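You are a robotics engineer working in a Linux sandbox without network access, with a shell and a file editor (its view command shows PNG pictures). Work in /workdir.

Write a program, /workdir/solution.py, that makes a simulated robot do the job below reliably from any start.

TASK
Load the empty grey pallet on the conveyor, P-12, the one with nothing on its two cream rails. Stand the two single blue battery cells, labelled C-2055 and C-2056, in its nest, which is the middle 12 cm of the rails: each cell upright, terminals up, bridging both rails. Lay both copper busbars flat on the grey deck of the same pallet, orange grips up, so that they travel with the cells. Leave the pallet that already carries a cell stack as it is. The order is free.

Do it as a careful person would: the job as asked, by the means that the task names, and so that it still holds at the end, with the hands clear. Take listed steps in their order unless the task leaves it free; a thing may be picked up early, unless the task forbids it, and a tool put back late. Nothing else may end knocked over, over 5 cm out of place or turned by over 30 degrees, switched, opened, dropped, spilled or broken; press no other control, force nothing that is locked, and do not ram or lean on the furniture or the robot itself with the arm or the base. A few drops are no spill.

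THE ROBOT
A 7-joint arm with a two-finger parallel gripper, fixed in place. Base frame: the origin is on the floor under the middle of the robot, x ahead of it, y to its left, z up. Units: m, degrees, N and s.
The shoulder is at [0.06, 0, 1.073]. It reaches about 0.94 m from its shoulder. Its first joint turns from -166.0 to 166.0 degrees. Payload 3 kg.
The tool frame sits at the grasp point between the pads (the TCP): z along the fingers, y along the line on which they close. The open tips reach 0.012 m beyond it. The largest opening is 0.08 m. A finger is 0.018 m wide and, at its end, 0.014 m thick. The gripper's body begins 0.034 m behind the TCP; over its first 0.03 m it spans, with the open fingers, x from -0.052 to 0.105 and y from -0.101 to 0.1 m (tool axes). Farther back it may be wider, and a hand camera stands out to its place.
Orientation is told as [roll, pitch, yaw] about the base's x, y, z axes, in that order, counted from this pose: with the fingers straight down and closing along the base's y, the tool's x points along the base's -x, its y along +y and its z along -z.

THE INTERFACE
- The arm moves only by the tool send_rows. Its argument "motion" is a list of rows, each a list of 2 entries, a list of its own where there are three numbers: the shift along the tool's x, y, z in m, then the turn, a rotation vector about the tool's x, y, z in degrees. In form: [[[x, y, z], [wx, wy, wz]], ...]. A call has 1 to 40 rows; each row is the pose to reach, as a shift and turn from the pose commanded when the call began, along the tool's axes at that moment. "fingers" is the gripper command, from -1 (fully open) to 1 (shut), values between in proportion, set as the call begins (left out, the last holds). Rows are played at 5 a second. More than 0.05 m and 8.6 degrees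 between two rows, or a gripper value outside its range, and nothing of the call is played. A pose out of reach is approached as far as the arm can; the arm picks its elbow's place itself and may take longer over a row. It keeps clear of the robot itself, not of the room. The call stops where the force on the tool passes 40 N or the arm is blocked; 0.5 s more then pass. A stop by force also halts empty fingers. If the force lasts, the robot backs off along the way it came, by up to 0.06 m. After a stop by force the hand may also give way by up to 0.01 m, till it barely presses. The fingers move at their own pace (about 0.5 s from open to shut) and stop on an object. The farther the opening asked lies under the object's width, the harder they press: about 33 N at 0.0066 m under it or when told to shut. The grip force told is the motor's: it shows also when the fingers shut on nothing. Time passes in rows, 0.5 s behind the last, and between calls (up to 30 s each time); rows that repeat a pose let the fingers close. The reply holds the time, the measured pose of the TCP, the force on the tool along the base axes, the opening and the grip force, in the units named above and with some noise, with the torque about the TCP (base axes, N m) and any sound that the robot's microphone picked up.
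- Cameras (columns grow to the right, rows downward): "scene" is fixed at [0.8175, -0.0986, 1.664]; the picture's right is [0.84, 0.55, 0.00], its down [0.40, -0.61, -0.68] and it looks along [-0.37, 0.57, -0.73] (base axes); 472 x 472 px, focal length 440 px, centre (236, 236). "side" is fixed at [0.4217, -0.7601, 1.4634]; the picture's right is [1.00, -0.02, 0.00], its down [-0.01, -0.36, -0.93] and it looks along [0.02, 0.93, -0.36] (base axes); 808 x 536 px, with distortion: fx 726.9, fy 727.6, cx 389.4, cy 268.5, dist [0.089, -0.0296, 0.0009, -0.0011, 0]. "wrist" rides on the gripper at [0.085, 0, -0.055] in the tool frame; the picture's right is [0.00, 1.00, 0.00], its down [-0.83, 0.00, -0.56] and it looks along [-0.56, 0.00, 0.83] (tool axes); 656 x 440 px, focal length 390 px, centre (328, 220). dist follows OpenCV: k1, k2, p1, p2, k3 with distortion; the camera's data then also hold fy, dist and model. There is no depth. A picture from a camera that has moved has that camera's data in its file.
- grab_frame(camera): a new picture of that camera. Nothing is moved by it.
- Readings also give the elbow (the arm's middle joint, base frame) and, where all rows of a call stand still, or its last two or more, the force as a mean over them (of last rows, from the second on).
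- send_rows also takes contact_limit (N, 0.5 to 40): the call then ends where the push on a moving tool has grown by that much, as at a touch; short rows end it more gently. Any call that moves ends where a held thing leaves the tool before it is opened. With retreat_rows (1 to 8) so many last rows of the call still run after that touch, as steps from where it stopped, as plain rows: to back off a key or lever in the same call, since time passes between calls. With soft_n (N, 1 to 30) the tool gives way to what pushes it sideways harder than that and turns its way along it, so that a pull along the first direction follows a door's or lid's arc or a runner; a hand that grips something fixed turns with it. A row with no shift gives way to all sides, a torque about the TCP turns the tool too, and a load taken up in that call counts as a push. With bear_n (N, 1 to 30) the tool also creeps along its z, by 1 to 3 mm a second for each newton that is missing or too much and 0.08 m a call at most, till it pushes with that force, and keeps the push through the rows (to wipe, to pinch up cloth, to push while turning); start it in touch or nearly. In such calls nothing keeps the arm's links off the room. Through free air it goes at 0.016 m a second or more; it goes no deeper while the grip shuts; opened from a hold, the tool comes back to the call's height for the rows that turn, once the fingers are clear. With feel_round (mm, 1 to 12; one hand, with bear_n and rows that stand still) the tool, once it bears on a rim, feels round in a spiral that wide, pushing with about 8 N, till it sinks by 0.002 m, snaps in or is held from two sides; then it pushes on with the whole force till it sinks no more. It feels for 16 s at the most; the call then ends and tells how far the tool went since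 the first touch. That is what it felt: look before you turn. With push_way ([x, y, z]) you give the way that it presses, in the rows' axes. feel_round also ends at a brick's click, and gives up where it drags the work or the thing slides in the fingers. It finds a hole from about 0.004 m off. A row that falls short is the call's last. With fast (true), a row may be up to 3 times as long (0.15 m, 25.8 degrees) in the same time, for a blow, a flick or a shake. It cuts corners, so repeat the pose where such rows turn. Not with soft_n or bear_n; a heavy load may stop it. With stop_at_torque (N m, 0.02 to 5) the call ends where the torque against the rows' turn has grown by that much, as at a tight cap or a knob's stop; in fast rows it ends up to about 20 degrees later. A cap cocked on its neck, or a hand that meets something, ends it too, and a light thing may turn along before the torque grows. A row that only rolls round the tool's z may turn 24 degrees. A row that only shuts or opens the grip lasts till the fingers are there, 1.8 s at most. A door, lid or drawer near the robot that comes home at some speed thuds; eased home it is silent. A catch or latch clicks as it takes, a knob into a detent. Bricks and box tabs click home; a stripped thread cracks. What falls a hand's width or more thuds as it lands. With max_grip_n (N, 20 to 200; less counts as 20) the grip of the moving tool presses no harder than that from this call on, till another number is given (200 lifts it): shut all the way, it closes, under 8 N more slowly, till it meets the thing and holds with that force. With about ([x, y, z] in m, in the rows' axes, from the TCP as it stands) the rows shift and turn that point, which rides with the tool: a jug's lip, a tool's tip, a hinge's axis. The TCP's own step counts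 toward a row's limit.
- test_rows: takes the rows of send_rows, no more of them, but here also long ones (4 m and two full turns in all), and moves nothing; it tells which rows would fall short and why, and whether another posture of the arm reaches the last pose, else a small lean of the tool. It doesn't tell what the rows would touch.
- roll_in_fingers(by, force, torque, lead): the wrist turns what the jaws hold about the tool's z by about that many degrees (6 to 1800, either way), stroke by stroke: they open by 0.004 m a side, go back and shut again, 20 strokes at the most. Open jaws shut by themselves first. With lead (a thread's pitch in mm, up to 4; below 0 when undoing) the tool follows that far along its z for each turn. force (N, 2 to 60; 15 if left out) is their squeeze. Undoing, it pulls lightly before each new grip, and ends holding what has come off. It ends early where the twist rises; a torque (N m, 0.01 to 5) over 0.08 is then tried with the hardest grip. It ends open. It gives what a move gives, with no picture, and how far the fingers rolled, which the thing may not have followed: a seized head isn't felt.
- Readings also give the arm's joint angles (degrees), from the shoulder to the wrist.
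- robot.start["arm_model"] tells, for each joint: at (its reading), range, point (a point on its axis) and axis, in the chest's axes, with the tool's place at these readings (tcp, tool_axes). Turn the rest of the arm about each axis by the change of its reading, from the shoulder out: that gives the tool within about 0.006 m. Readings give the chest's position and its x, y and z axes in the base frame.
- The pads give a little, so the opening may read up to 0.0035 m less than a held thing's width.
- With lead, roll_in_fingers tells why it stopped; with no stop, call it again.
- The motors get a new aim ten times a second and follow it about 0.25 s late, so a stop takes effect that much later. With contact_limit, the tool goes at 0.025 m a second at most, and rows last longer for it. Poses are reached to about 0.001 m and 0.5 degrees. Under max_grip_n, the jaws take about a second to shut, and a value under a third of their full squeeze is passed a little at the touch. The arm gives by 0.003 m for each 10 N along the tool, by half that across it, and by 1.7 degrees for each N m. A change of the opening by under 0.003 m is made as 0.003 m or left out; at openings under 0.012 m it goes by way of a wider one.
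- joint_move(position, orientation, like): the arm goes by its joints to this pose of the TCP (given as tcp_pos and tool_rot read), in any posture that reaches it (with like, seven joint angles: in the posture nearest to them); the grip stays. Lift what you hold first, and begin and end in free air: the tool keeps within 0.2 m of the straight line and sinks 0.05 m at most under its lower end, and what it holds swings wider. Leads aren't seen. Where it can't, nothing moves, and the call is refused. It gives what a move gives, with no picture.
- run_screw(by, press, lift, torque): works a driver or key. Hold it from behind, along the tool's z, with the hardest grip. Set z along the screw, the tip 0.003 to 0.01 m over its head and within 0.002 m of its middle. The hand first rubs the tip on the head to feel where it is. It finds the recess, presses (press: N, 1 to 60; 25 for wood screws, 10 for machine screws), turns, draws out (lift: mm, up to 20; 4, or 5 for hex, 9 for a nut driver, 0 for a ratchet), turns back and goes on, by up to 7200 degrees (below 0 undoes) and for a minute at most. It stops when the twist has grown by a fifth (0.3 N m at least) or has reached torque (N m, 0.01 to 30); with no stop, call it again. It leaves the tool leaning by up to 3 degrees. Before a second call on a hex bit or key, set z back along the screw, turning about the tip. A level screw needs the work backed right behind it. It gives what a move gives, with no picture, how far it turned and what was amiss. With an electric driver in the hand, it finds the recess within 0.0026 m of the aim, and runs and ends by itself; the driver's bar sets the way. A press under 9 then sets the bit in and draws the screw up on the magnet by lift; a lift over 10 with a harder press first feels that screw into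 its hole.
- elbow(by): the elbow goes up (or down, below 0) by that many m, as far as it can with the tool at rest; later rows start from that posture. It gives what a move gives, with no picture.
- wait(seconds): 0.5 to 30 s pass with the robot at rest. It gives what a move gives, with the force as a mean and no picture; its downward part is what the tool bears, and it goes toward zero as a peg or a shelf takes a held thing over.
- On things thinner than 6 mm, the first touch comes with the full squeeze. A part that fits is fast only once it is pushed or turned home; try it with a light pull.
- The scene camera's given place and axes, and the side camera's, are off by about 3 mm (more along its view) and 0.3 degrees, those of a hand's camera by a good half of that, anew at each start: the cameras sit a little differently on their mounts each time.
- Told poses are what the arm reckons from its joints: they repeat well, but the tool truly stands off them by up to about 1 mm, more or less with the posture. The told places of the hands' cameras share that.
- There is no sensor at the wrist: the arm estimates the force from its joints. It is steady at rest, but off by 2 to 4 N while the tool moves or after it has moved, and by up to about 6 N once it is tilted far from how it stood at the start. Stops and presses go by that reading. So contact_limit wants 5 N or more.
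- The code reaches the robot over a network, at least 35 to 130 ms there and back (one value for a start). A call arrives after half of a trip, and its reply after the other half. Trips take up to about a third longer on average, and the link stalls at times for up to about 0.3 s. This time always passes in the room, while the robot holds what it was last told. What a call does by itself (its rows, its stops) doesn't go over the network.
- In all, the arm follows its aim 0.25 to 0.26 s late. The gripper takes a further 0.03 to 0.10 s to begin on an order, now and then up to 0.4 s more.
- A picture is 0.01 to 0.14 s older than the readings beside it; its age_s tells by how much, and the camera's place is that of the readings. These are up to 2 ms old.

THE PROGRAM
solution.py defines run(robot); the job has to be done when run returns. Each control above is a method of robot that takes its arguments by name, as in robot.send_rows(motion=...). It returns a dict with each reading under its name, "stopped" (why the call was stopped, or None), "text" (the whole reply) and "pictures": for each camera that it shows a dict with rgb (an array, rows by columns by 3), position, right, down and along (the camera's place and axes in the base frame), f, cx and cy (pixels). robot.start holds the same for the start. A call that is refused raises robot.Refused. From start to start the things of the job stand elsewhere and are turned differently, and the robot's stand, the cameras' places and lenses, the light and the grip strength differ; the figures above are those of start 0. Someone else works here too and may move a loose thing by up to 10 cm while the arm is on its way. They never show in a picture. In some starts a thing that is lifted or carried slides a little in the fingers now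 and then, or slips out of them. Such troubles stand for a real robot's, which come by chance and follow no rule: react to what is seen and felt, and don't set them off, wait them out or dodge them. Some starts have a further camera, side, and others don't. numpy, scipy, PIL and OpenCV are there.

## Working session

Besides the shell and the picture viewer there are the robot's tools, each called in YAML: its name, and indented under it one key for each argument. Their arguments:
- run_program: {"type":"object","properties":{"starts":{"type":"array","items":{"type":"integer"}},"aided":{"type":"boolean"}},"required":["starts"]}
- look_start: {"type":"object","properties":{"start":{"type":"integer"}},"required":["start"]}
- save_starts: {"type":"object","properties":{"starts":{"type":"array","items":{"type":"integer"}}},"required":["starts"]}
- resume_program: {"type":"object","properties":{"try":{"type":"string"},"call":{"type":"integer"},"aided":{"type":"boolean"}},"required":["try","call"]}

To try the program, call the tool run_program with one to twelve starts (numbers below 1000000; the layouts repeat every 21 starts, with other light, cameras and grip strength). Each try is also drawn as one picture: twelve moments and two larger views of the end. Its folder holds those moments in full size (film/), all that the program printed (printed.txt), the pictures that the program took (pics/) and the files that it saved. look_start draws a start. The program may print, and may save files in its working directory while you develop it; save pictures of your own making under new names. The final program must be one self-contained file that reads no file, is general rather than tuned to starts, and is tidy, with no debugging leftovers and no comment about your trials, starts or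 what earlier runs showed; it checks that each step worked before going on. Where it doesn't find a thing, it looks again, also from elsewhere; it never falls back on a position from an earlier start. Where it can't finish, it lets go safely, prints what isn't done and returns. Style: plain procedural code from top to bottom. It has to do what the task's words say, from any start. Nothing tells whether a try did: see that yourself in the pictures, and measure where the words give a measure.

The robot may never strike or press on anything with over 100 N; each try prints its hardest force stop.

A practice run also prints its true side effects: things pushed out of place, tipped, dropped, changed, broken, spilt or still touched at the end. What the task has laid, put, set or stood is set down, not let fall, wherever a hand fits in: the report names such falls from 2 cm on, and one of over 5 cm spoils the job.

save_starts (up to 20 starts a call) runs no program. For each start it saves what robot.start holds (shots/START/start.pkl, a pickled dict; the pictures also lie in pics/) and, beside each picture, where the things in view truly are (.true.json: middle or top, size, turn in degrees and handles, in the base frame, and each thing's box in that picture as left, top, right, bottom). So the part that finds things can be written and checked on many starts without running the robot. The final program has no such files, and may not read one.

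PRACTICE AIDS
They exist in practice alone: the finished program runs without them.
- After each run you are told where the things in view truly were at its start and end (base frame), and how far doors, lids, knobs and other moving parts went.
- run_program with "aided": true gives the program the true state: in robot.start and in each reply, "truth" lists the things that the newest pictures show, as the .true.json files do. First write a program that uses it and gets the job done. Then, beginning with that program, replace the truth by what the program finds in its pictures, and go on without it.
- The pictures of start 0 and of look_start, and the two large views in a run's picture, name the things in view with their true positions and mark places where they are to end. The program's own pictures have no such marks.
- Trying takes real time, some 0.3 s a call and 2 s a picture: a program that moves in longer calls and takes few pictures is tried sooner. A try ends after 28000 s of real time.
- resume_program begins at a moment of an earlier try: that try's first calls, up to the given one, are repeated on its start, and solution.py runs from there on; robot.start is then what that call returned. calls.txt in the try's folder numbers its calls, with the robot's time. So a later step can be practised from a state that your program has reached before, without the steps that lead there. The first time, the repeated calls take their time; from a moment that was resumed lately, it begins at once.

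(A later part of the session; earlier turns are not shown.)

```bash
cd /workdir && cat src/b_vision.py
```

```text
# -------------------------------------------------------------------- vision

def outline(spacing, *parts):
    """A model for the cameras: points along the edges of a thing's coloured faces.

    A part is some boxes, those of their faces that have its colour ("x" is the
    low side, "X" the high one), and how much lighter and warmer it is expected
    to be than what surrounds it. Each point gets a row of its place, the way
    out of the face, a normal that has to face the camera for the edge to show,
    one that has to face away from it, and the expected contrast.
    """
    normals = dict(zip("xyzXYZ", np.vstack([-np.eye(3), np.eye(3)])))
    every = np.vstack([shape for shape, _, _ in parts])
    rows = []
    for shape, faces, contrast in parts:
        for box, face, side in product(shape, faces, normals):
            front, beside = normals[face], normals[side]
            if front @ beside:
                continue
            along = np.abs(np.cross(front, beside))
            half = (box[:, 1] - box[:, 0]) / 2
            count = max(3, round(2 * half @ along / spacing))
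            for share in (np.arange(count) + 0.5) / count * 2 - 1:
                point = box.mean(1) + half * (front + beside + share * along)
                out, back = (front + beside, beside) if side in faces else (beside, -front)
                beyond = point + 0.0005 * (front + beside)
                if gap(beyond[None], [(np.eye(4), every)]) > 0:
                    rows.append([*point, *out, *front, *back, *contrast])
    return np.array(rows, np.float32)


ALL = "xyzXYZ"
RAILS = mirrored((47.5, 77.5, -190, 190, 899, 951))
MODELS = {
    "cell": outline(0.012,
                    (mirrored((-73.8, 73.8, -13, 13, -47.5, 43)), "xyzXY", (0, -2, 0)),  # blue can
                    (mirrored((-35.5, 35.5, -13, 13, -13, 23)), "yY", (0.7, 1, 0)),      # labels
                    (mirrored((-74.2, 74.2, -11.3, 11.3, -3.2, 9.5)), "xX", (0.7, 1, 0)),
                    (mirrored((44, 66.2, -9, 9, 43, 47.5)), "Z", (1.5, 0, 0)),           # terminals
                    (mirrored((-10.2, 10.2, -5.2, 5.2, 43, 43.5)), "Z", (1.5, 0, 0))),   # vent
    "busbar": outline(0.008,
                      (mirrored((-45, 45, -10.7, 10.7, -7, -4)), ALL, (0, 0.6, 1)),    # copper
                      (mirrored((-21, 21, -11.5, 11.5, -5, 6)), ALL, (0, 0.3, 1.2)),    # rounded grip
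                      (mirrored((-21.5, 21.5, -9, 9, -7.2, -7)), "z", (0, 0.3, 1.2))),
    "rails": outline(0.05, (RAILS, ALL, (0, 12, 0)), (RAILS, "Z", (2, 0, 0))),
    "pallet": outline(0.025, (SHAPES["pallet"], ALL, (0, 12, 0)), (SHAPES["pallet"], "Z", (3, 0, 0))),
}

LEAST_SCORE = {"cell": 0.38, "busbar": 0.42, "pallet": 0.4, "held": 0.15}

ON_SUPPORT = (0.002, 0.002, 0, 1.5, 1.5, 2, 0)     # how far a fit lets a resting thing stray

# The ways a thing comes to rest: its roll, and the height of its middle.
RESTS = {"cell": {"upright": (0, 0.0475), "side": (90, 0.01325)},
         "busbar": {"upright": (0, 0.007), "side": (90, 0.0125), "over": (180, 0.007)}}

# Where things may rest: x and y ranges in the pallet's frame, and the height.
SUPPORTS = [((-0.24, 0.14), (-0.88, -0.25), TRAY_Z), ((-0.12, 0.12), (-0.23, 0.21), DECK_Z),
            ((-0.08, 0.08), (-0.19, 0.19), RAIL_Z)]


def make_view(picture):
    """A picture as layers of lightness, warmth and free depth, with its projection."""
    rgb = cv2.GaussianBlur(picture["rgb"].astype(np.float32), (0, 0), 0.7) + 12
    light, warm = np.log(rgb.mean(2)), np.log(rgb[..., 0] / rgb[..., 2])
    warm -= np.median(warm[light > np.median(light)])
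    layers = np.dstack([light, warm, warm * rgb.mean(2) / 150, np.full_like(warm, 9)])
    eye, axes = np.array(picture["position"]), np.array([picture[key] for key in ("right", "down", "along")])
    lens = np.array([[picture["f"], 0, picture["cx"] - 0.5], [0, picture["f"], picture["cy"] - 0.5], [0, 0, 1]])
    return {"layers": layers, "eye": eye, "f": picture["f"], "matrix": lens @ np.c_[axes, -axes @ eye]}


def screened(view, solids, ahead=0.0):
    """The view with all marked as hidden that lies behind these solids, or up to so far before them."""
    height, width = view["layers"].shape[:2]
    v, u = np.mgrid[1.5:height:4, 1.5:width:4]
    rays = np.dstack([u, v, np.ones_like(u)]) @ inv(view["matrix"][:, :3]).T
    depth = np.full(u.shape, 9, np.float32)
    for frame, shape in solids:
        origin, ways = transform(inv(frame), view["eye"]), rays @ frame[:3, :3]
        for box in shape + (-0.002, 0.002):
            hits = (box - origin[:, None]) / ways[..., None]
            near, far = hits.min(-1).max(-1), hits.max(-1).min(-1)
            depth = np.where((0 < near) & (near < far), np.minimum(depth, near - ahead), depth)
    layers = view["layers"].copy()
    depth = cv2.resize(depth, (width, height), interpolation=cv2.INTER_NEAREST)
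    layers[..., 3] = np.minimum(layers[..., 3], depth)
    return dict(view, layers=layers)


def sample(view, projected):
    """The layers at projected points, given as (pose, 3, point); all zero outside the picture."""
    depth = np.maximum(projected[:, 2], 1e-4)
    return cv2.remap(view["layers"], projected[:, 0] / depth, projected[:, 1] / depth, cv2.INTER_LINEAR)


def fitness(view, model, poses, reach=0.0):
    """How well the model's edges match the view at each pose, from -1 to 1.

    The picture is compared just inside and just outside each edge, this far
    from it or a pixel at least.
    """
    point, out, front, back, contrast = np.split(model, (3, 6, 9, 12), 1)
    eye = np.einsum("nji,nj->ni", poses[:, :3, :3], view["eye"] - poses[:, :3, 3]).astype(np.float32)
    facing = (eye @ front.T > (point * front).sum(1)) & (eye @ back.T < (point * back).sum(1))
    matrix = (view["matrix"] @ poses).astype(np.float32)
    edge = matrix[..., :3] @ point.T + matrix[..., 3:]
    step = matrix[..., :3] @ out.T * np.maximum(np.float32(reach), edge[:, 2:] / np.float32(view["f"]))
    inside, outside = sample(view, edge - step), sample(view, edge + step)
    shown = facing & (edge[:, 2] < np.minimum(inside[..., 3], outside[..., 3]))
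    match = np.tanh(np.einsum("npl,pl->np", (inside - outside)[..., :3], contrast))
    return (match * shown).sum(1) / (0.7 * shown.sum(1) + 0.3 * facing.sum(1) + 1)


def fit(view, model, start, spread, reach=0.004):
    """The best pose near the start, by the cross-entropy method.

    The spread is the start's doubt in its level frame: x, y, z, roll, pitch,
    yaw, and last the distance from the camera.
    """
    random = np.random.default_rng(0)
    level = levelled(start)
    ray = transform(inv(level), view["eye"])
    mean, root = np.zeros(7), np.eye(7)

    def poses(draws):
        values = draws * spread
        place = values[:, :3] + values[:, 6:] * ray / norm(ray)
        return level @ pose(*place.T, *values[:, 3:6].T) @ inv(level) @ start

    for shrink in 0.8 ** np.arange(16):
        draws = mean + random.standard_normal((120, 7)) @ root.T
        scores = fitness(view, model, poses(draws), reach * shrink) - 0.002 * (draws ** 2).sum(1)
        best = draws[np.argsort(scores)[-15:]]
        scatter = 0.6 * (best - mean).T @ (best - mean) / len(best) + 0.25 * root @ root.T
        mean, root = best.mean(0), np.linalg.cholesky(scatter)
    return poses(mean[None])[0]


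def rating(view, model, frame):
    """The fitness of a single pose, forgiving up to two pixels."""
    reach = 1.7 * norm(transform(frame, model[:, :3].mean(0)) - view["eye"]) / view["f"]
    return fitness(view, model, frame[None], reach)[0]


def grid(*ranges):
    """All combinations of the values, as one array for each range."""
    return [values.ravel() for values in np.meshgrid(*ranges)]


def shortlist(view, model, poses, reach, keep):
    """The poses that match best, the best first."""
    scores = [fitness(view, model, poses[first:first + 2000], reach) for first in range(0, len(poses), 2000)]
    return poses[np.argsort(-np.concatenate(scores))[:keep]]


def search(view, model, poses, spread, reach, tries):
    """The best of some fits, begun at those poses that match well and are unlike each other."""
    poses = shortlist(view, model, poses, reach, 500)
    fits = []
    while len(poses) and len(fits) < tries:
        fits.append(fit(view, model, poses[0], spread, reach))
        apart = np.abs((poses - poses[0]) @ (model[::20, :3] @ np.eye(3, 4) + (0, 0, 0, 1)).T).max((1, 2))
        poses = poses[apart > 2.5 * reach]
    return max(fits, key=lambda frame: rating(view, model, frame))


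def sample_at(view, points):
    """The layers where these points of the room appear."""
    projected = (view["matrix"][:, :3] @ points.T + view["matrix"][:, 3:]).astype(np.float32)
    return np.concatenate([sample(view, projected[None, :, first:first + 30000])[0]
                           for first in range(0, len(points), 30000)])


def spot_pallet(view):
    """The likeliest pose within reach of a pallet whose rails are bare all along, or None."""
    x, y, turn = grid(np.arange(-0.95, 0.95, 0.015), np.arange(-0.95, 0.95, 0.015), np.arange(-90, 90, 5))
    poses = pose(x, y, yaw=heading((x, y)) + turn)[np.abs(np.hypot(x, y) - 0.7) < 0.25]
    tops = np.array(grid((-0.0625, 0.0625), np.linspace(-0.17, 0.17, 7), RAIL_Z, 1))
    warm = sample_at(view, (poses @ tops)[:, :3].transpose(0, 2, 1).reshape(-1, 3))[:, 1]
    cream = np.exp(-((warm - 0.13) / 0.08) ** 2).reshape(len(poses), -1).mean(1)
    likely = np.argsort(-cream)[:1500]
    scores = fitness(view, MODELS["rails"], poses[likely], 0.01) * cream[likely]
    return poses[likely[scores.argmax()]] if scores.max() > 0.22 else None


def measure_pallet(view, guess):
    """The pallet's pose in a close view, searched for around the guess."""
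    x, y, yaw = grid(np.arange(-0.04, 0.04, 0.004), np.arange(-0.12, 0.12, 0.004), np.arange(-7.5, 8, 1.5))
    poses = shortlist(view, MODELS["rails"], guess @ pose(x, y, yaw=yaw), 0.004, 500)
    return search(view, MODELS["pallet"], poses, (0.002, 0.002, 0.002, 0, 0, 0.7, 0), 0.003, 3)


def resting(kind, lie, spots, yaws):
    """The poses of a thing that rests in this way on these spots with these yaws."""
    roll, height = RESTS[kind][lie]
    poses = np.repeat(pose(z=height, roll=roll, yaw=yaws)[None], len(spots), 0)
    poses[..., :3, 3] += spots[:, None]
    return poses.reshape(-1, 4, 4)


def measure(view, thing):
    """The thing as the view shows it near where it is thought to be, or None.

    It is taken to rest on the nearest support unless another height matches clearly better.
    """
    kind, model = thing["kind"], MODELS[thing["kind"]]
    foot = thing["pose"][:3, 3] - (0, 0, RESTS[kind][attitude(thing)][1])
    support = min((z for _, _, z in SUPPORTS), key=lambda z: abs(z - foot[2]))
    foot = view["eye"] + (foot - view["eye"]) * (support - view["eye"][2]) / (foot[2] - view["eye"][2])
    spots = foot + np.transpose(grid(*[np.arange(-0.015, 0.016, 0.003)] * 2, 0))
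    yaws = heading(thing["pose"][:3, 0]) + np.add(*grid(np.arange(-15, 16, 3), (0, 180)))
    fits = {lie: search(view, model, resting(kind, lie, spots, yaws), ON_SUPPORT, 0.003, 2) for lie in RESTS[kind]}
    best = fits[max(fits, key=lambda lie: rating(view, model, fits[lie]) + 0.02 * (lie == "upright"))]
    free = fit(view, model, best, (0.003, 0.003, 0, 4, 4, 2, 0.008))
    if rating(view, model, free) > rating(view, model, best) + 0.06:
        best = free
    score = rating(view, model, best)
    return {"kind": kind, "pose": best, "score": score} if score > LEAST_SCORE[kind] else None


def find_things(view, pallet):
    """The cells and busbars that the view shows on the supports around the pallet."""
    spots = np.vstack([transform(pallet, np.transpose(grid(np.arange(*x, 0.006), np.arange(*y, 0.006), z)))
                       for x, y, z in SUPPORTS])
    found = []
    for kind in RESTS:
        model, poses = MODELS[kind], []
        for lie, (_, height) in RESTS[kind].items():
            _, warm, _, depth = sample_at(view, spots + (0, 0, height)).T
            likely = spots[(depth > 0) & ((warm > 0.6) | (kind == "cell"))]
            if len(likely):
                yaws = np.arange(0, 360 if lie == "side" else 180, 6)
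                poses.append(shortlist(view, model[::5], resting(kind, lie, likely, yaws), 0.005, 3000))
        unexplained = screened(view, [solid(thing) for thing in found])
        for _ in range(3 if poses else 0):
            guess = search(unexplained, model, np.vstack(poses), ON_SUPPORT, 0.004, 8)
            thing = measure(unexplained, {"kind": kind, "pose": guess})
            if not thing:
                break
            found.append(thing)
            unexplained = screened(unexplained, [solid(thing)], 0.1)
    return found


def distinct(things):
    """The two best seen things of each kind, none of them counted twice."""
    kept = []
    for thing in sorted(things, key=lambda thing: -thing["score"]):
        alike = [other for other in kept if other["kind"] == thing["kind"]]
        if len(alike) < 2 and gap(thing["pose"][None, :3, 3], [solid(other) for other in alike]) > 0.005:
            kept.append(thing)
    return kept


def measure_held(view, hand, held):
    """The pose in the hand of the cell that it holds, or None if the view doesn't show it."""
    model = MODELS["cell"]
    for extent in (0.25, 1):
        x, y, z, pitch = grid(extent * np.linspace(-0.028, 0.028, 29), np.linspace(-0.004, 0.004, 5),
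                              extent * np.linspace(-0.03, 0.01, 17), extent * np.linspace(-18, 18, 13))
        poses = shortlist(view, model[::3], hand @ pose(x, y, z, pitch=pitch) @ held, 0.002, 2000)
        seen = search(view, model, poses, (0.001, 0.001, 0.001, 0.3, 1.5, 0.3, 0), 0.0015, 6)
        if rating(view, model, seen) > LEAST_SCORE["held"]:
            change = inv(hand) @ seen @ inv(held)
            return pose(change[0, 3], 0, change[2, 3], pitch=-np.degrees(np.arcsin(change[2, 0]))) @ held
    return None
```

```bash
cd /workdir && cat src/c_plan.py
```

```text
# ------------------------------------------------------------------ planning

def obstacles(job, thing):
    return [solid(other) for other in job["things"] if other is not thing]


def crowding(job, thing, hands, opening):
    """A cost for how tight these hand poses are; infinite where one can't be taken."""
    if not all(reachable(hand) for hand in hands):
        return np.inf
    points = np.vstack([transform(hand, skin(hand_shape(opening))) for hand in hands])
    fixed, loose = gap(points, station(job)), gap(points, obstacles(job, thing))
    if fixed < 0.0009 or loose < -0.007:
        return np.inf
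    return 300 * max(0, 0.008 - fixed) + 1000 * max(0, 0.006 - loose)


def grips(thing):
    """The ways to take a thing from above, each as a dict.

    "pick" is the hand's pose, "held" the thing's pose in the hand once the pads
    have squared it up, "width" what the fingers then span.
    """
    level = levelled(thing["pose"])
    found = []
    if thing["kind"] == "cell":
        for yaw, lean, roll, depth, opening in product(
                (0, 180), (4, 0, 8, 12, 15, 18), (0, 5, -5, 10, -10), (0.026, 0.022, 0.018), (0.037, 0.033)):
            grip = pose(z=0.0475 - depth, pitch=-lean, yaw=yaw)
            middle = transform(thing["pose"], grip[:3, 3])
            found.append({"pick": pose(*middle, roll, -lean, heading(level[:3, 0]) + yaw),
                          "held": inv(grip), "width": 0.0265, "opening": opening,
                          "cost": abs(lean - 4) / 10 + abs(roll) / 2 + (0.026 - depth) * 400
                          + (0.037 - opening) * 400})
    else:
        lying = inv(level) @ thing["pose"]
        across = 0.014 if attitude(thing) == "side" else 0.025
        ways = [(0, across), (180, across)]
        if attitude(thing) == "upright":
            lying, ways = pose(), ways + [(90, 0.044), (-90, 0.044)]
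        for (yaw, width), lean in product(ways, (0, -4, 4, -12, 12, -20, 20, -30, 27)):
            tips = -0.0005 + 0.009 * abs(np.sin(np.radians(lean)))
            grip = pose(z=tips, pitch=-lean, yaw=yaw) @ pose(z=0.012)
            found.append({"pick": level @ grip, "held": inv(grip) @ lying, "width": width,
                          "opening": width + 0.014, "cost": abs(lean) / 10})
    found = [grip for grip in found if reachable(raised(grip["pick"], 0.035))]
    for grip in found:
        grip["cost"] += abs(wrist_turn(grip["pick"])) / 100
    return sorted(found, key=lambda grip: grip["cost"])


def picking_cost(job, thing, grip):
    return grip["cost"] + crowding(job, thing, [grip["pick"]], grip["opening"])


def laying_cost(job, thing, grip, goal):
    """The cost of leaving a thing at the goal with this grip."""
    hand = goal @ inv(grip["held"])
    if not reachable(raised(hand, 0.025)):
        return np.inf
    if gap(transform(goal, skin(SHAPES[thing["kind"]], 0.008)), obstacles(job, thing)) < 0.003:
        return np.inf
    return crowding(job, thing, [hand], grip["opening"]) + abs(wrist_turn(hand)) / 50


def plan_loading(job, thing):
    """The cheapest way to bring an upright thing to a free place on the pallet."""
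    best = None
    for grip in grips(thing):
        if best and grip["cost"] > best["picking"] + 1:
            break
        picking = picking_cost(job, thing, grip)
        if picking == np.inf or (best and picking > best["picking"] + 1):
            continue
        for (rank, (x, y, z, yaw)), flip in product(enumerate(PLACES[thing["kind"]]), (0, 180)):
            goal = job["pallet"] @ pose(x, y, z, yaw=yaw + flip)
            laying = laying_cost(job, thing, grip, goal) + 3 * rank
            if laying < np.inf and (not best or picking + laying < best["cost"]):
                best = dict(grip, goal=goal, cost=picking + laying, picking=picking)
    return best


def cheapest_pivot(job, thing, plans):
    """Of these ways to pinch a fallen thing and turn it, the one with the most room."""
    for plan in plans:
        hands = [plan["pick"], plan["pinch"], *plan["arc"]]
        plan["cost"] += crowding(job, thing, hands, plan["opening"]) + abs(wrist_turn(plan["pick"])) / 100
    best = min(plans, key=lambda plan: plan["cost"], default=None)
    return best if best and best["cost"] < np.inf else None


def plan_raising(job, thing):
    """Stand up a cell that lies flat, which is too wide for the jaws, by one of its terminals.

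    The sides of the fingers come against the cell's top and pinch the terminal.
    They draw the cell onto a free part of the tray and swing it up about its foot.
    """
    centre = thing["pose"][:3, 3]
    yaw = heading(thing["pose"][:3, 2])
    lying = pose(*centre, yaw=yaw)
    plans = []
    for spot in tray_spots(job, thing):
        foot = pose(*spot, yaw=yaw)
        for side, flip in product((0.055, -0.055), (0, 180)):
            terminal = lying @ pose(0.0435, side)
            terminal[2, 3] += 0.0435 * thing["pose"][2, 2]
            arc = []
            for angle in np.radians((3, 15, 30, 45, 60, 74, 86)):
                corner = (0.093 * np.cos(angle) - 0.012 * np.sin(angle), side,
                          0.093 * np.sin(angle) + 0.012 * np.cos(angle))
                arc.append(foot @ pose(*corner) @ pose(0.009, 0, 0.012, yaw=flip))
            plans.append({"pick": terminal @ pose(0.016, 0, 0.01, yaw=flip),
                          "pinch": terminal @ pose(0.005, 0, 0.01, yaw=flip),
                          "arc": arc, "width": 0.022, "opening": 0.033,
                          "cost": 20 * norm(transform(foot, (0.0475, 0, 0))[:2] - centre[:2])})
    return cheapest_pivot(job, thing, plans)


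def plan_tipping(job, thing):
    """Roll a fallen busbar over by a quarter turn, toward lying on its copper.

    The sides of the fingers come against the copper, pinch the ends of the grip
    and lean over till the busbar is past its balance.
    """
    centre = thing["pose"][:3, 3]
    if attitude(thing) == "side":
        ways, copper, edge, height = [heading(-thing["pose"][:3, 2])], 0.004, 0.007, 0.0125
    else:
        across = heading(thing["pose"][:3, 1])
        ways, copper, edge, height = [across, across + 180], -0.0105, 0.0125, 0.007
    plans = []
    for yaw in ways:
        ground = pose(*centre[:2], centre[2] - height, yaw=yaw)
        corner = pose(z=0.0065, pitch=-15) @ pose(-0.009, 0, 0.012)
        hinge = ground @ pose(edge + 0.004, 0, 0.002)
        plans.append({"pick": ground @ pose(copper - 0.005) @ corner,
                      "pinch": ground @ pose(copper + 0.005) @ corner,
                      "arc": [hinge @ pose(pitch=angle) @ pose(copper + 0.001 - edge) @ corner
                              for angle in (0, 15, 30, 45, 62)],
                      "width": 0.044, "opening": 0.054, "cost": 0})
    return cheapest_pivot(job, thing, plans)


def plan_direct(job, thing):
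    """The next step for a thing from where it lies, or None."""
    if attitude(thing) == "upright":
        return plan_loading(job, thing)
    return (plan_raising if thing["kind"] == "cell" else plan_tipping)(job, thing)


def tray_spots(job, thing):
    """Free places along the middle of the tray, those nearest to the robot first."""
    spots = transform(job["pallet"], [(x, y, TRAY_Z) for x, y in product(
        (-0.025, 0.015), np.arange(-0.70, -0.48, 0.03))])
    others = obstacles(job, thing)
    free = [spot for spot in spots if gap(spot[None], others) > 0.06]
    return sorted(free, key=lambda spot: norm(spot - SHOULDER))


def plan_shifting(job, thing):
    """A move to a place on the tray from which the thing's next step can be done."""
    lie = attitude(thing)
    if thing["kind"] == "cell" and lie != "upright":
        return None
    rated = [(picking_cost(job, thing, grip), grip) for grip in grips(thing)]
    rated = sorted((pair for pair in rated if pair[0] < np.inf), key=lambda pair: pair[0])[:2]
    height = 0.0475 if thing["kind"] == "cell" else 0.0125 if lie == "side" else 0.007
    roll = {"upright": 0, "side": 90 * np.sign(thing["pose"][2, 1]), "over": 180}[lie]
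    for spot in tray_spots(job, thing):
        plans = []
        for (picking, grip), turn in product(rated, range(0, 360, 45)):
            goal = pose(*spot[:2], TRAY_Z + height, roll, 0, heading(job["pallet"][:3, 0]) + turn)
            laying = laying_cost(job, thing, grip, goal)
            moved = dict(thing, pose=goal)
            then = dict(job, things=[moved if other is thing else other for other in job["things"]])
            sequel = laying < np.inf and plan_direct(then, moved)
            if sequel:
                plans.append(dict(grip, goal=goal, cost=picking + laying + sequel["cost"]))
        if plans:
            return min(plans, key=lambda plan: plan["cost"])
    return None


def plan_step(job, thing):
    return plan_direct(job, thing) or plan_shifting(job, thing)


def choose_step(job):
    """The thing to deal with next and the plan for it. Cells come first: they stand in the way."""
    waiting = [thing for thing in job["things"] if not in_place(job, thing)]
    for kind, planner in product(("cell", "busbar"), (plan_direct, plan_shifting)):
        plans = [(thing, planner(job, thing)) for thing in waiting if thing["kind"] == kind]
        plans = [(thing, plan) for thing, plan in plans if plan]
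        if plans:
            return min(plans, key=lambda pair: pair[1]["cost"])
    return None, None
```

```bash
cd /workdir && cat src/d_motion.py src/e_job.py
```

```text
# -------------------------------------------------------------------- motion

def hand_pose(job):
    return pose(*job["reply"]["tcp_pos"], *job["reply"]["tool_rot"])


def follow(job, path, **options):
    """Move the hand through the poses. False if the robot stopped on the way."""
    path = path + path[-1:]
    for first in range(0, len(path), 22):
        steps = inv(hand_pose(job)) @ np.array(path[first:first + 22])
        turns = Rotation.from_matrix(steps[:, :3, :3]).as_rotvec(degrees=True)
        motion = np.stack([steps[:, :3, 3], turns], 1) * TOOL_AXES
        job["reply"] = job["robot"].send_rows(motion=motion.tolist(), **options)
        if job["reply"]["stopped"]:
            return False
    return True


def through(job, waypoints, step=0.04, **options):
    path = [hand_pose(job)]
    for waypoint in waypoints:
        path += between(path[-1], waypoint, step)
    return follow(job, path[1:], **options)


def set_fingers(job, opening, force=200):
    """Open or shut the fingers where the hand stands; gives the opening reached."""
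    job["reply"] = job["robot"].send_rows(motion=[[[0, 0, 0], [0, 0, 0]]] * 3,
                                          fingers=1 - opening / 0.04, max_grip_n=force)
    return job["reply"]["opening"]


def holds(job, width):
    return abs(job["reply"]["opening"] - width) < 0.004 and job["reply"]["finger_force"] > 8


def route(job, goal, thing=None, held=None):
    """Waypoints up, across and down to the goal, as high as what is in the way needs."""
    start = hand_pose(job)
    points = skin(hand_shape(0.08 if held is None else job["reply"]["opening"]))
    if held is not None:
        points = np.vstack([points, transform(held, skin(SHAPES[thing["kind"]]))])
    solids = station(job) + obstacles(job, thing)
    for height in np.arange(max(start[2, 3], goal[2, 3]), 1.35, 0.01):
        first, last = (drawn_in(raised(end, height - end[2, 3])) for end in (start, goal))
        if all(gap(transform(hand, points), solids) > 0.014 for hand in [first, *between(first, last, 0.02)]):
            break
    return [raised(start, np.clip(first[2, 3] - start[2, 3], 0, 0.03)), first, last, goal]


def travel(job, goal):
    """Take the empty hand to the goal, opening it once it has risen clear."""
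    waypoints = route(job, drawn_in(goal))
    if distance(hand_pose(job), waypoints[1]) > 0.005 and not through(job, waypoints[:2], 0.015):
        return False
    return through(job, waypoints[2:], fingers=-1)


def lower(job, goal, tolerance, step=0.005, force=10):
    """Go gently to the goal, stopping at a touch. False if that comes too early."""
    for _ in range(2):
        through(job, [goal], step, contact_limit=force)
        if distance(hand_pose(job), goal) < tolerance:
            return True
    return False


def tidy_elbow(job):
    """Bring the elbow back over the arm if it has swung out to the side."""
    joints, hand = job["reply"]["joint angles"], hand_pose(job)
    if abs(joints[2]) > 30:
        like = [heading(hand[:3, 3] - SHOULDER), 0, 0, joints[3], 0, joints[5], -wrist_turn(hand)]
        try:
            job["reply"] = job["robot"].joint_move(position=list(job["reply"]["tcp_pos"]),
                                                   orientation=list(job["reply"]["tool_rot"]), like=like)
        except job["robot"].Refused:
            pass


# ------------------------------------------------------------------- the job

def survey(job):
    """Look over the pallet and the tray and list the things there."""
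    found = []
    for view, support, region in VIEWS:
        if not travel(job, job["pallet"] @ view):
            continue
        picture = wrist_picture(job)
        for thing in find_things(job, picture, support, region):
            if all(distance(thing["pose"], other["pose"]) > 0.015 for other in found):
                found.append(thing)
        if len(found) == 4:
            break
    job["things"] = found


def approach(job, thing, plan):
    """Look at the thing from close by, plan anew and bring the open fingers down around it."""
    if not travel(job, raised(plan["pick"], HOVER[thing["kind"]])):
        return None
    seen = measure(job, wrist_picture(job), thing)
    if seen is None:
        print(f"the {thing['kind']} is no longer where it was seen")
        return None
    thing["pose"] = seen
    plan = plan_step(job, thing)
    if not plan:
        return None
    above = raised(plan["pick"], HOVER[thing["kind"]])
    if not through(job, route(job, drawn_in(above)), fingers=1 - plan["opening"] / 0.04):
        return None
    if not (lower(job, raised(plan["pick"], 0.035), 0.004) and lower(job, plan["pick"], 0.004)):
        print(f"the hand met something on its way down to the {thing['kind']}")
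        return None
    return plan


def check_hold(job, thing, plan, held):
    """The thing's pose in the hand as it is now, or None if it has slipped out."""
    if not holds(job, plan["width"]):
        print(f"the {thing['kind']} is not in the fingers")
        return None
    return measure_held(job, wrist_picture(job), thing, held)


def set_down(job, goal, held):
    """Lower the held thing till it rests at the goal; if it lands too high, try beside it."""
    for shift in (0, 0.003, -0.003):
        hand = pose(*(shift * job["pallet"][:3, 0])) @ goal @ inv(held)
        through(job, [raised(hand, 0.015)], 0.01)
        if lower(job, raised(hand, -0.012), 0.016, step=0.002, force=8) or job["reply"]["finger_force"] < 8:
            return


def carry(job, thing, plan):
    """Take the thing that the fingers are around and set it down at the plan's goal."""
    origin, goal = thing["pose"], plan["goal"]
    set_fingers(job, 0)
    held = check_hold(job, thing, plan, plan["held"])
    if held is None or abs(held[0, 3] - plan["held"][0, 3]) > 0.008:
        return
    through(job, route(job, raised(goal @ inv(held), 0.025), thing, held)[:2], 0.02)
    held = check_hold(job, thing, plan, held)
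    if held is None:
        return
    if distance(held, plan["held"]) > 0.01:
        print(f"the {thing['kind']} slid in the fingers: setting it back to take it anew")
        goal = pose(*origin[:3, 3]) @ pose(*-(plan["pick"] @ plan["held"])[:3, 3]) @ plan["pick"] @ plan["held"]
        through(job, [raised(goal @ inv(held), 0.025)], 0.02)
    else:
        through(job, route(job, raised(goal @ inv(held), 0.025), thing, held), 0.03)
        held = check_hold(job, thing, plan, held)
        if held is None:
            return
    set_down(job, goal, held)
    thing["pose"] = hand_pose(job) @ held


def pivot(job, thing, plan):
    """Pinch the fallen thing that the fingers are beside and turn it along the plan's arc."""
    through(job, [plan["pinch"]], 0.003)
    set_fingers(job, 0, force=25)
    if holds(job, plan["width"]):
        through(job, plan["arc"], 0.008)
    else:
        print(f"the fallen {thing['kind']} is not in the fingers")


def run(robot):
    job = {"robot": robot, "reply": robot.start, "things": []}
    job["pallet"] = find_pallet(job)
    for _ in range(20):
        survey(job)
        tidy_elbow(job)
        thing, plan = choose_step(job)
        if not thing:
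            break
        plan = approach(job, thing, plan)
        if plan:
            (pivot if "arc" in plan else carry)(job, thing, plan)
            set_fingers(job, plan["opening"])
            through(job, [raised(hand_pose(job), 0.03), drawn_in(raised(hand_pose(job), 0.06))], 0.015)
    print("in place:", sum(in_place(job, thing) for thing in job["things"]))
```

```bash
cd /workdir && cat dev/v.py dev/vtest.py dev/hooks_truth.py dev/recs.py dev/truth.py
```

```text
import sys,time,pickle,glob,os
sys.path.insert(0,'/workdir/dev')
src=lambda *n:''.join(open(f'/workdir/src/{k}.py').read() for k in n)
exec(src('a_head','b_vision'))
from recs import load,sheet
from truth import truth
np.set_printoptions(precision=3,suppress=True,linewidth=170)
RUNS=['020_start3','020_start5']+[f'021_start{i}' for i in (1,6,7,8,9,10,12,13,14,15,16,17)]
NAMES={'battery cell':'cell','copper busbar':'busbar'}
def true_things(r): return [{'kind':NAMES[t['name']],'pose':pose(*t['centre'],roll=t['tilt'] if t['tilt']>20 else 0,yaw=t['yaw']),'tilt':t['tilt']} for t in r['truth'] if t['name'] in NAMES]
def draw(im,view,model,P,col=(0,255,0),sc=1):
    point,out,front,back,c=np.split(model,(3,6,9,12),1)
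    eye=transform(inv(P),view['eye']); f=(((eye-point)*front).sum(1)>0)&(((eye-point)*back).sum(1)<0)
    e=(view['matrix']@P@np.c_[point,np.ones(len(point))].T)
    for (u,v,w) in e.T[f]:
        if w>0.01 and abs(u/w)<3000 and abs(v/w)<3000: cv2.circle(im,(int(((u/w+.5)*sc-.5)*16),int(((v/w+.5)*sc-.5)*16)),14,col,-1,cv2.LINE_AA,4)
    return im
def err(P,T):
    d=inv(levelled(T))@P
    return np.r_[d[:3,3]*1000,(heading(d[:3,0])+90)%180-90]
exec(open('/workdir/dev/v.py').read())
import multiprocessing as mp
for k in ('cell','busbar'): LEAST_SCORE[k]=0.3
def look(r,bias):
    v=make_view(dict(r,position=np.array(r['position'])-bias*r['hand'][:3,2]))
    return screened(v,[(r['hand'],hand_shape(r['opening']))])
def fmt(things,TT):
    s='';used=[]
    for t in things:
        m=[i for i,T in enumerate(TT) if T['kind']==t['kind'] and distance(T['pose'],t['pose'])<0.014]
        if m and m[0] not in used:
            used.append(m[0]); e=err(t['pose'],TT[m[0]]['pose']); tilt=np.degrees(np.arccos(t['pose'][2,2]))
            bad=np.abs(e).max()>4.5 or abs(tilt-TT[m[0]]['tilt'])>4
            s+=' %s%.2f'%(t['kind'][0].upper(),t['score'])+('!%s %d/%d'%(e.round().astype(int),tilt,TT[m[0]]['tilt']) if bad else '')
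        else: s+=' (%s%.2f)'%(t['kind'][0],t['score'])
    return s,used
def work(run):
    R=load(run); txt=''; mode=sys.argv[1]
    P=measure_pallet(look(R[0],0),R[0]['pallet']@pose(0.012,-0.05,yaw=3)); bias=P[2,3]; P=raised(P,-bias)
    txt+=f"{run} pallet {err(P,R[0]['pallet']).round(1)} bias {bias*1000:.1f}\n"
    for k,r in enumerate(R):
        TT=true_things(r); t0=time.time()
        if r['tag']=='survey' and mode=='s':
            v=look(r,bias); s,used=fmt(find_things(v,P),TT)
            miss=[T['kind'][0] for i,T in enumerate(TT) if i not in used and sample_at(v,T['pose'][None,:3,3])[0,3]>0]
            txt+=f"  {k} {s} {'MISS'+str(miss) if miss else ''}\n"
        if r['tag']=='approach' and mode=='a':
            v=look(r,bias); T=min(TT,key=lambda t:norm((t['pose']-r['hand'])[:2,3]))
            t=measure(v,dict(T,pose=T['pose']@pose(0.004,-0.005,0,yaw=2)))
            txt+=f"  {k} {fmt([t],TT)[0] if t else None} {err(t['pose'],T['pose']).round(1)}\n"
        if r['tag']=='check_hold' and r['kind']=='cell' and mode=='h':
            v=look(r,bias); T=min(TT,key=lambda t:distance(t['pose'],r['hand']))
            if R[k-1]['tag']=='approach': planned=r['held']
            h=measure_held(v,r['hand'],planned)
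            txt+=f"  {k} {rating(v,MODELS['cell'],r['hand']@h):.2f} {((inv(r['hand'])@T['pose'])[:3,3]-planned[:3,3])[::2]*1000} {((h-planned)[:3:2,3]*1000).round(1)} {np.degrees(np.arcsin((r['hand']@h)[2,0])):.1f}/{T['tilt']} {time.time()-t0:.1f}\n" if h is not None else f'  {k} None\n'
    return txt
if __name__=='__main__':
  with mp.Pool(2) as p:
    for t in p.imap(work,sys.argv[2:] or RUNS): print(t,end='')

# ---- development: perception replaced by the truth, pictures and truth recorded
import pickle
VIEWS=[(pose(-0.045,-0.02,1.17),RAIL_Z,(-0.15,0.15,-0.25,0.25)),(pose(-0.18,-0.57,1.151),TRAY_Z,(-0.3,0.3,-0.9,-0.3))]
_log=open('log.txt','w'); _print=print; _rec=[]
def print(*a): _print(*a,file=_log,flush=True)
_NAMES={'battery cell':'cell','copper busbar':'busbar'}
def wrist_picture(job):
    import inspect
    q=job['robot'].grab_frame(camera='wrist'); p=dict(q['pictures']['wrist']); p['truth']=q['truth']
    rec={k:v for k,v in p.items() if k!='rgb'}; rec['png']=cv2.imencode('.png',p['rgb'][:,:,::-1])[1].tobytes()
    rec.update(tag=inspect.stack()[1].function,hand=hand_pose(job),opening=job['reply']['opening'],pallet=job.get('pallet'),t=job['reply']['t'],joints=job['reply']['joint angles'])
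    _rec.append(rec); pickle.dump(_rec,open('rec.pkl','wb'))
    print('pic',len(_rec)-1,rec['tag'],job['reply']['t'],np.round(job['reply']['joint angles']).astype(int).tolist())
    return p
def _things(p): return [{'kind':_NAMES[t['name']],'pose':pose(*t['centre'],roll=t['tilt'] if t['tilt']>20 else 0,yaw=t['yaw'])} for t in p['truth'] if t['name'] in _NAMES]
def find_pallet(job):
    n=[t for t in job['robot'].start['truth'] if t['name']=='pallet P-12 nest'][0]
    return pose(*n['top'][:2],0,yaw=n['yaw'])
def find_things(job,p,support,region):
    L=[]
    for t in _things(p):
        x,y=(inv(job['pallet'])@t['pose'])[:2,3]
        if region[0]<x<region[1] and region[2]<y<region[3]: L.append(t)
    return L
def measure(job,p,thing):
    L=[t for t in _things(p) if t['kind']==thing['kind'] and distance(t['pose'],thing['pose'])<0.015]
    return L[0]['pose'] if L else None
def measure_held(job,p,thing,held):
    L=[t for t in _things(p) if t['kind']==thing['kind'] and distance(t['pose'],hand_pose(job))<0.06]
    h=held.copy(); _rec[-1]['held']=held; _rec[-1]['kind']=thing['kind']
    if L: h[:3,3]=(inv(hand_pose(job))@min(L,key=lambda t:distance(t['pose'],hand_pose(job)))['pose'])[:3,3]*(1,0,1)
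    print('   held',((h[:3,3]-held[:3,3])*1000).round(1))
    return h
_follow=follow
def follow(job,path,**o):
    ok=_follow(job,path,**o); h=hand_pose(job)
    e=(h[:3,3]-path[-1][:3,3])*1000
    if not ok or norm(e)>2.5: print('   follow',ok,e.round(1),(job['reply']['stopped'] or '')[:60],((inv(job['pallet'])@h)[:3,3]*1000).round(),job['reply']['contact_force'],o)
    return ok
_plan_direct=plan_direct
def plan_direct(job,thing): return _plan_direct(job,thing) if attitude(thing)=='upright' else None
_tidy=tidy_elbow
def tidy_elbow(job):
    a=job['reply']['joint angles']; _tidy(job)
    if a is not job['reply']['joint angles']: print('   elbow',a,job['reply']['joint angles'],job['reply']['stopped'])
_run=run
def run(robot):
    _run(robot); _print(open('log.txt').read().splitlines()[-1])
import pickle,cv2,numpy as np
def load(run):
    R=pickle.load(open(f'/workdir/runs/{run}/rec.pkl','rb'))
    for r in R:
        r['rgb']=cv2.imdecode(np.frombuffer(r['png'],np.uint8),1)[:,:,::-1].copy(); r['run']=run
    return R
def sheet(ims,n,sc=1,out='/tmp/m.png'):
    ims=[cv2.resize(i,None,fx=sc,fy=sc,interpolation=cv2.INTER_AREA if sc<1 else cv2.INTER_CUBIC) for i in ims]
    H=max(i.shape[0] for i in ims);W=max(i.shape[1] for i in ims)
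    ims=[cv2.copyMakeBorder(i,0,H-i.shape[0],0,W-i.shape[1],0) for i in ims]
    while len(ims)%n: ims.append(np.zeros_like(ims[0]))
    cv2.imwrite(out,np.vstack([np.hstack(ims[k:k+n]) for k in range(0,len(ims),n)])[:,:,::-1])
import json,glob,numpy as np
def truth(i):
    T={}
    for f in glob.glob(f'/workdir/shots/{i}/pics/*.true.json'):
        for t in json.load(open(f))['things']:
            T[(t['name'],tuple(t.get('centre',t.get('top'))))]=t
    g=lambda n:[T[k] for k in sorted(T) if k[0]==n]
    return g('pallet P-12 nest')[0],g('battery cell'),g('copper busbar')
```

```bash
cd /workdir && time OMP_NUM_THREADS=1 python dev/vtest.py s
```

```text
020_start3 pallet [0.2 0.4 0.  0. ] bias -1.1
  0  
  1  (b0.34) 
  2  C0.75 C0.67 B0.79 B0.76 
  7  C0.63 
  8  C0.53 (b0.33) 
  9  C0.65 B0.79 B0.77 
  14  C0.80 C0.55 
  15  C0.62 (b0.33) 
  16  B0.79 B0.77 
  21  C0.80 C0.55 B0.60 
  22  C0.62 B0.58 (b0.35) 
  23  B0.77 
  28  C0.79 C0.56 B0.58 B0.59![  4   9 -10  -1] 11/0 
  29  C0.62 B0.59 B0.54 (b0.33) 
020_start5 pallet [ 1.7  0.7  0.  -0.2] bias 3.8
  0  
  1  (b0.35) 
  2  C0.75 C0.73![ 1 -6  0  0] 3/0 (c0.38) B0.79 B0.78 
  7  C0.56 
  8  (c0.37) (c0.32) (b0.35) 
  9  C0.74 (c0.38) B0.81 B0.80 
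  14  C0.53 C0.51 
  15  C0.65 (c0.30) (b0.35) 
  16  B0.80 B0.80 
  21  C0.53 C0.51 B0.71 
  22  C0.62 B0.62 (b0.37) 
  23  B0.78 
  28  C0.77 C0.72 B0.72 B0.63 
  29  C0.67 B0.60 B0.49 (b0.33) 
021_start1 pallet [ 1.7  1.9  0.  -0.2] bias 0.9
  0  
  1  C0.61 C0.53 B0.83 B0.79 
  6  C0.62 
  7  C0.59![-5  0 -2 -1] 2/1 B0.83 B0.79 
  12  C0.77 C0.54 
  13  B0.85 B0.81 
  18  C0.75 C0.54 B0.69 (b0.30) 
  19  B0.85 
  24  C0.74 C0.54 B0.70 
  25  B0.70 
  30  C0.76 C0.54 B0.66 B0.60 
021_start6 pallet [-0.6  0.2  0.   0.3] bias -1.4
  0  
  1  C0.63 C0.57 B0.70 B0.66 
  6  C0.62 
  7  C0.59 B0.75 B0.69 
  12  C0.74 C0.54 
  13  B0.72 B0.66 
  18  C0.73 C0.54 B0.70 
  19  B0.64 
  24  C0.74 C0.54 B0.70 
  25  B0.78 
  30  C0.73 C0.54 B0.68 B0.62 
021_start7 pallet [-2.3 -1.7  0.  -0.1] bias 2.6
  0  
  1  C0.69 C0.63 (c0.32) B0.79 B0.77 
  4  
  5  C0.69 C0.62 (c0.32) B0.78 B0.74 
  10  C0.60 
  11  C0.70 B0.78 B0.75 
  16  C0.73 C0.53 
  17  B0.79 B0.77 
  22  C0.73 C0.52 B0.69 
  23  B0.77 
  25  C0.72 C0.52 B0.70 
  26  B0.80 
  31  C0.74 C0.53 B0.65 B0.57 
021_start8 pallet [ 1.1 -0.6  0.  -0. ] bias -0.6
  0  
  1  C0.60 C0.54 B0.79 B0.71![ 0  4 -1 -1] 0/6 
  6  C0.58 
  7  C0.56 B0.80 B0.71![ 0  4 -1 -1] 0/6 
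  10  C0.59 
  11  C0.58 B0.81 B0.71![ 0  4 -1 -1] 0/6 
  16  C0.70 C0.50 
  17  B0.79 B0.69![ 0  4 -1 -2] 1/6 
  22  C0.70 C0.50 B0.69 
  23  B0.80 
  28  C0.70 C0.51 B0.69 B0.62 
021_start9 pallet [ 0.  -1.1  0.   0.1] bias -0.2
  0  
  1  C0.68 C0.55 B0.78 B0.75 
  6  C0.58 
  7  C0.67 B0.80 B0.76 
  12  C0.70 C0.51 
  13  B0.79 B0.76 
  18  C0.70 C0.49 B0.71 
  19  B0.79 
  24  C0.71 C0.50 B0.69 
  25  B0.72 
  30  C0.71 C0.50 B0.70 B0.67 
021_start10 pallet [-1.4 -0.1  0.  -0.1] bias -1.9
  0  
  1  C0.63 C0.67 B0.76 B0.65 
  6  C0.60 
  7  C0.64 B0.73 B0.63 
  12  C0.71 C0.50 
  13  B0.77 B0.59 
  16  C0.72 C0.52 
  17  B0.77 B0.62 
  22  C0.73 C0.51 B0.70 
  23  B0.61 
  28  C0.72 C0.51 B0.68 B0.63 
021_start12 pallet [-1.9  0.4  0.  -0. ] bias 3.7
  0  
  1  C0.53 C0.51 B0.75 B0.74 
  6  C0.53 
  7  C0.57 B0.74 B0.73 
  12  C0.64 C0.45 
  13  B0.73 B0.73 
  15  C0.64 C0.45 
  16  B0.75 B0.74 
  21  C0.65 C0.46 B0.67 
  22  B0.75 
  27  C0.64 C0.46 B0.66 
  28  B0.61 
  33  C0.65 C0.46 B0.67 B0.63 
021_start13 pallet [1.1 1.7 0.  0.1] bias 2.2
  0  
  1  C0.71 C0.70![ 4  5 -2  1] 3/1 (c0.32) B0.84 B0.78 
  6  C0.65 
  7  C0.71 B0.83 B0.78 
  12  C0.74 C0.54 
  13  B0.83 B0.77 
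  18  C0.73 C0.54 B0.68 
  19  B0.84 
  22  C0.73 C0.55 B0.70 
  23  B0.62![-7  0 -4 -2] 76/90 
021_start14 pallet [-3.   0.4  0.  -0.1] bias 1.6
  0  
  1  C0.70![-1 -5 -1  1] 3/5 C0.59 (c0.31) B0.78 B0.72 
  6  C0.56 
  7  C0.69![-1 -5 -1  1] 2/5 (c0.42) B0.78 B0.73 
  9  C0.56 
  10  C0.69![-1 -5 -1  2] 2/5 (c0.33) B0.79 B0.69 
  15  C0.70 C0.49 
  16  B0.78 B0.73 
  21  C0.69 C0.49 B0.67 
  22  B0.79 
  27  C0.69 C0.50 B0.60 B0.57 
021_start15 pallet [-2.9 -0.3  0.   0.1] bias -0.2
  0  
  1  C0.63 C0.61 B0.80 B0.80 
  4  
  5  C0.63 C0.71 B0.81 B0.57 
  10  C0.57 
  11  C0.71 B0.81 B0.56 
  15  C0.57 
  16  C0.71 B0.79 B0.57 
  21  C0.57 
  22  C0.71 B0.67 B0.55 
  27  C0.57 B0.72 
  28  C0.71 B0.56 
021_start16 pallet [-0.2 -1.5  0.   0.2] bias -0.3
  0  
  1  C0.77 C0.56 B0.78 B0.77![-5 -1 -2  1] 0/0 
  6  C0.61 
  7  C0.73 B0.81 B0.76![-5 -1 -2  1] 0/0 
  12  C0.73 C0.53 
  13  B0.79 B0.76![-5 -1 -2  1] 0/0 
  18  C0.73 C0.52 B0.69 
  19  B0.76![-5 -1 -2  1] 0/0 
  24  C0.74 C0.53 B0.69 
  25  B0.72 
  30  C0.73 C0.53 B0.70 B0.62 
021_start17 pallet [ 1.1 -0.8  0.   0.2] bias 1.1
  0  
  1  C0.76 C0.58 (c0.34) B0.76 B0.72 
  6  C0.61 
  7  C0.77 (c0.34) B0.76 B0.71 
  12  C0.72 C0.52 
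  13  B0.76 B0.76 
  18  C0.72 C0.52 B0.66 
  19  B0.75 
  24  C0.73 C0.53 B0.65 B0.59 
real	5m36.065s
user	10m18.297s
sys	0m1.982s
```

```bash
cd /workdir && cat dev/plan_test.py; ls runs | tail -30; cat runs/021_start15/log.txt | head -70
```

```text
import sys,time; sys.path.insert(0,'dev')
exec(open('src/a_head.py').read()); exec(open('src/c_plan.py').read())
from truth import truth
for i in range(21):
    n,C,B=truth(i); P=pose(*n['top'][:2],0,yaw=n['yaw']); job={'pallet':P}
    job['things']=[{'kind':k,'pose':pose(*c['centre'],yaw=c['yaw'])} for k,L in (('cell',C),('busbar',B)) for c in L]
    print('layout',i)
    for s in range(8):
        t0=time.time(); t,p=choose_step(job)
        if not t: break
        g=p['grip']; e=Rotation.from_matrix(g['pick'][:3,:3]).as_euler('xyz',degrees=True)
        print('   ',t['kind'],((inv(P)@t['pose'])[:2,3]*1000).round(),'->',((inv(P)@p['goal'])[:2,3]*1000).round(),'roll/lean',round(e[0]),round(-e[1]),'wt',round(wrist_turn(g['pick'])),round(wrist_turn(p['goal']@inv(g['held']))),'w',g['width'],round(g['opening'],3),'z',round(g['pick'][2,3],3),'cost %.1f'%p['cost'],'%.1fs'%(time.time()-t0))
        t['pose']=p['goal']
    if not all(in_place(job,t) for t in job['things']): print('    NOT DONE')
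008_start33
008_start36
008_start39
008_start40
008_start41
009_start39
010_start39
011_start39
012_start39
013_start39
014_start39
015_start39
016_start39
017_start39
018_start0
019_start0
020_start3
020_start5
021_start1
021_start10
021_start12
021_start13
021_start14
021_start15
021_start16
021_start17
021_start6
021_start7
021_start8
021_start9
pic 0 survey 3.5 [34, 10, 34, 93, -6, 79, 24]
pic 1 survey 7.8 [6, -2, 1, 108, 0, 73, -38]
pic 2 approach 11.0 [12, 42, 2, 68, -1, 66, -6]
pic 3 check_hold 19.3 [12, 46, 2, 72, -1, 58, -6]
   held [-0.1  0.  -0.1]
   follow False [-0.1  0.8  0.9] stopped in row 9: the held thing left the tool; the commande [  39. -627. 1056.] [0.5, 0.0, -1.0] {}
the cell is not in the fingers
pic 4 survey 31.4 [42, 9, 26, 94, -4, 78, 23]
pic 5 survey 35.6 [13, -2, -6, 108, 0, 73, -38]
pic 6 approach 38.7 [26, 24, 0, 97, -1, 55, 13]
pic 7 check_hold 46.9 [26, 30, 0, 101, -1, 45, 13]
   held [-0.2  0.  -0.1]
pic 8 check_hold 49.5 [26, 21, 0, 94, -1, 61, 13]
   held [ 0.3 -0.  -0.3]
pic 9 check_hold 54.5 [52, 21, 19, 96, -10, 61, 29]
   held [-0.3  0.   0.1]
   follow False [ 0.4  0.1 12.1] stopped in row 10: the force on the tool changed by as much  [1.00e+00 3.40e+01 1.02e+03] [1.9, 1.0, -7.0] {'contact_limit': 8}
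pic 10 survey 65.5 [47, 8, 20, 94, -3, 78, 22]
pic 11 survey 69.8 [18, -2, -11, 109, 0, 73, -38]
pic 12 approach 78.5 [7, 56, 2, 50, -4, 62, -168]
pic 13 check_hold 89.5 [7, 63, 3, 52, -5, 54, -168]
   held [ 0.4 -0.  -0.6]
pic 14 check_hold 91.5 [6, 58, 3, 51, -6, 60, -168]
   held [-0.   0.  -0.5]
   follow False [ 199.4 -110.8   38.8] stopped in row 5: the held thing left the tool; the commande [  39. -711.  936.] [0.4, 0.9, -1.4] {}
the busbar is not in the fingers
pic 15 survey 104.5 [52, 8, 14, 93, -2, 78, 22]
pic 16 survey 108.7 [28, -2, -21, 109, -1, 73, -38]
pic 17 approach 117.2 [11, 55, -5, 52, 1, 61, -167]
pic 18 check_hold 128.4 [11, 62, -6, 55, 3, 52, -168]
   held [-0.4  0.  -0.6]
pic 19 check_hold 130.2 [11, 57, -6, 54, 2, 58, -168]
   held [ 0.5 -0.  -0.8]
pic 20 check_hold 137.4 [49, 40, -36, 92, 28, 68, 4]
   held [-0.5  0.   0.7]
   follow False [ 1.3  0.2 13. ] stopped in row 12: the force on the tool changed by as much  [ -22. -493.  873.] [-0.2, -0.7, 0.4] {'contact_limit': 8}
pic 21 survey 152.8 [82, 8, -18, 94, 3, 78, 18]
pic 22 survey 157.1 [62, -3, -54, 108, -3, 74, -36]
   elbow [62.0, -2.7, -54.0, 108.2, -2.6, 73.5, -36.3] [30.0, -1.8, -22.6, 108.3, -1.1, 73.4, -37.5] None
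pic 23 approach 163.2 [34, 23, -14, 103, 7, 55, -73]
pic 24 check_hold 172.6 [32, 32, -11, 105, 8, 44, -74]
   held [ 0.4 -0.   0.5]
pic 25 check_hold 174.6 [32, 24, -12, 104, 6, 53, -73]
   held [-0.3  0.  -2.5]
pic 26 check_hold 178.6 [63, 23, -12, 107, 6, 50, 3]
   held [0.2 0.  0.4]
   follow False [ 0.5  0.  12.5] stopped in row 11: the force on the tool changed by as much  [  13. -154.  920.] [1.0, 0.3, 0.4] {'contact_limit': 8}
pic 27 survey 191.6 [68, 8, -3, 93, 0, 78, 20]
pic 28 survey 195.8 [44, -2, -36, 109, -1, 73, -37]
   elbow [43.8, -2.2, -36.3, 108.7, -1.4, 73.2, -37.0] [19.7, -1.8, -12.6, 108.7, -0.5, 73.2, -37.8] None
in place: 2
```

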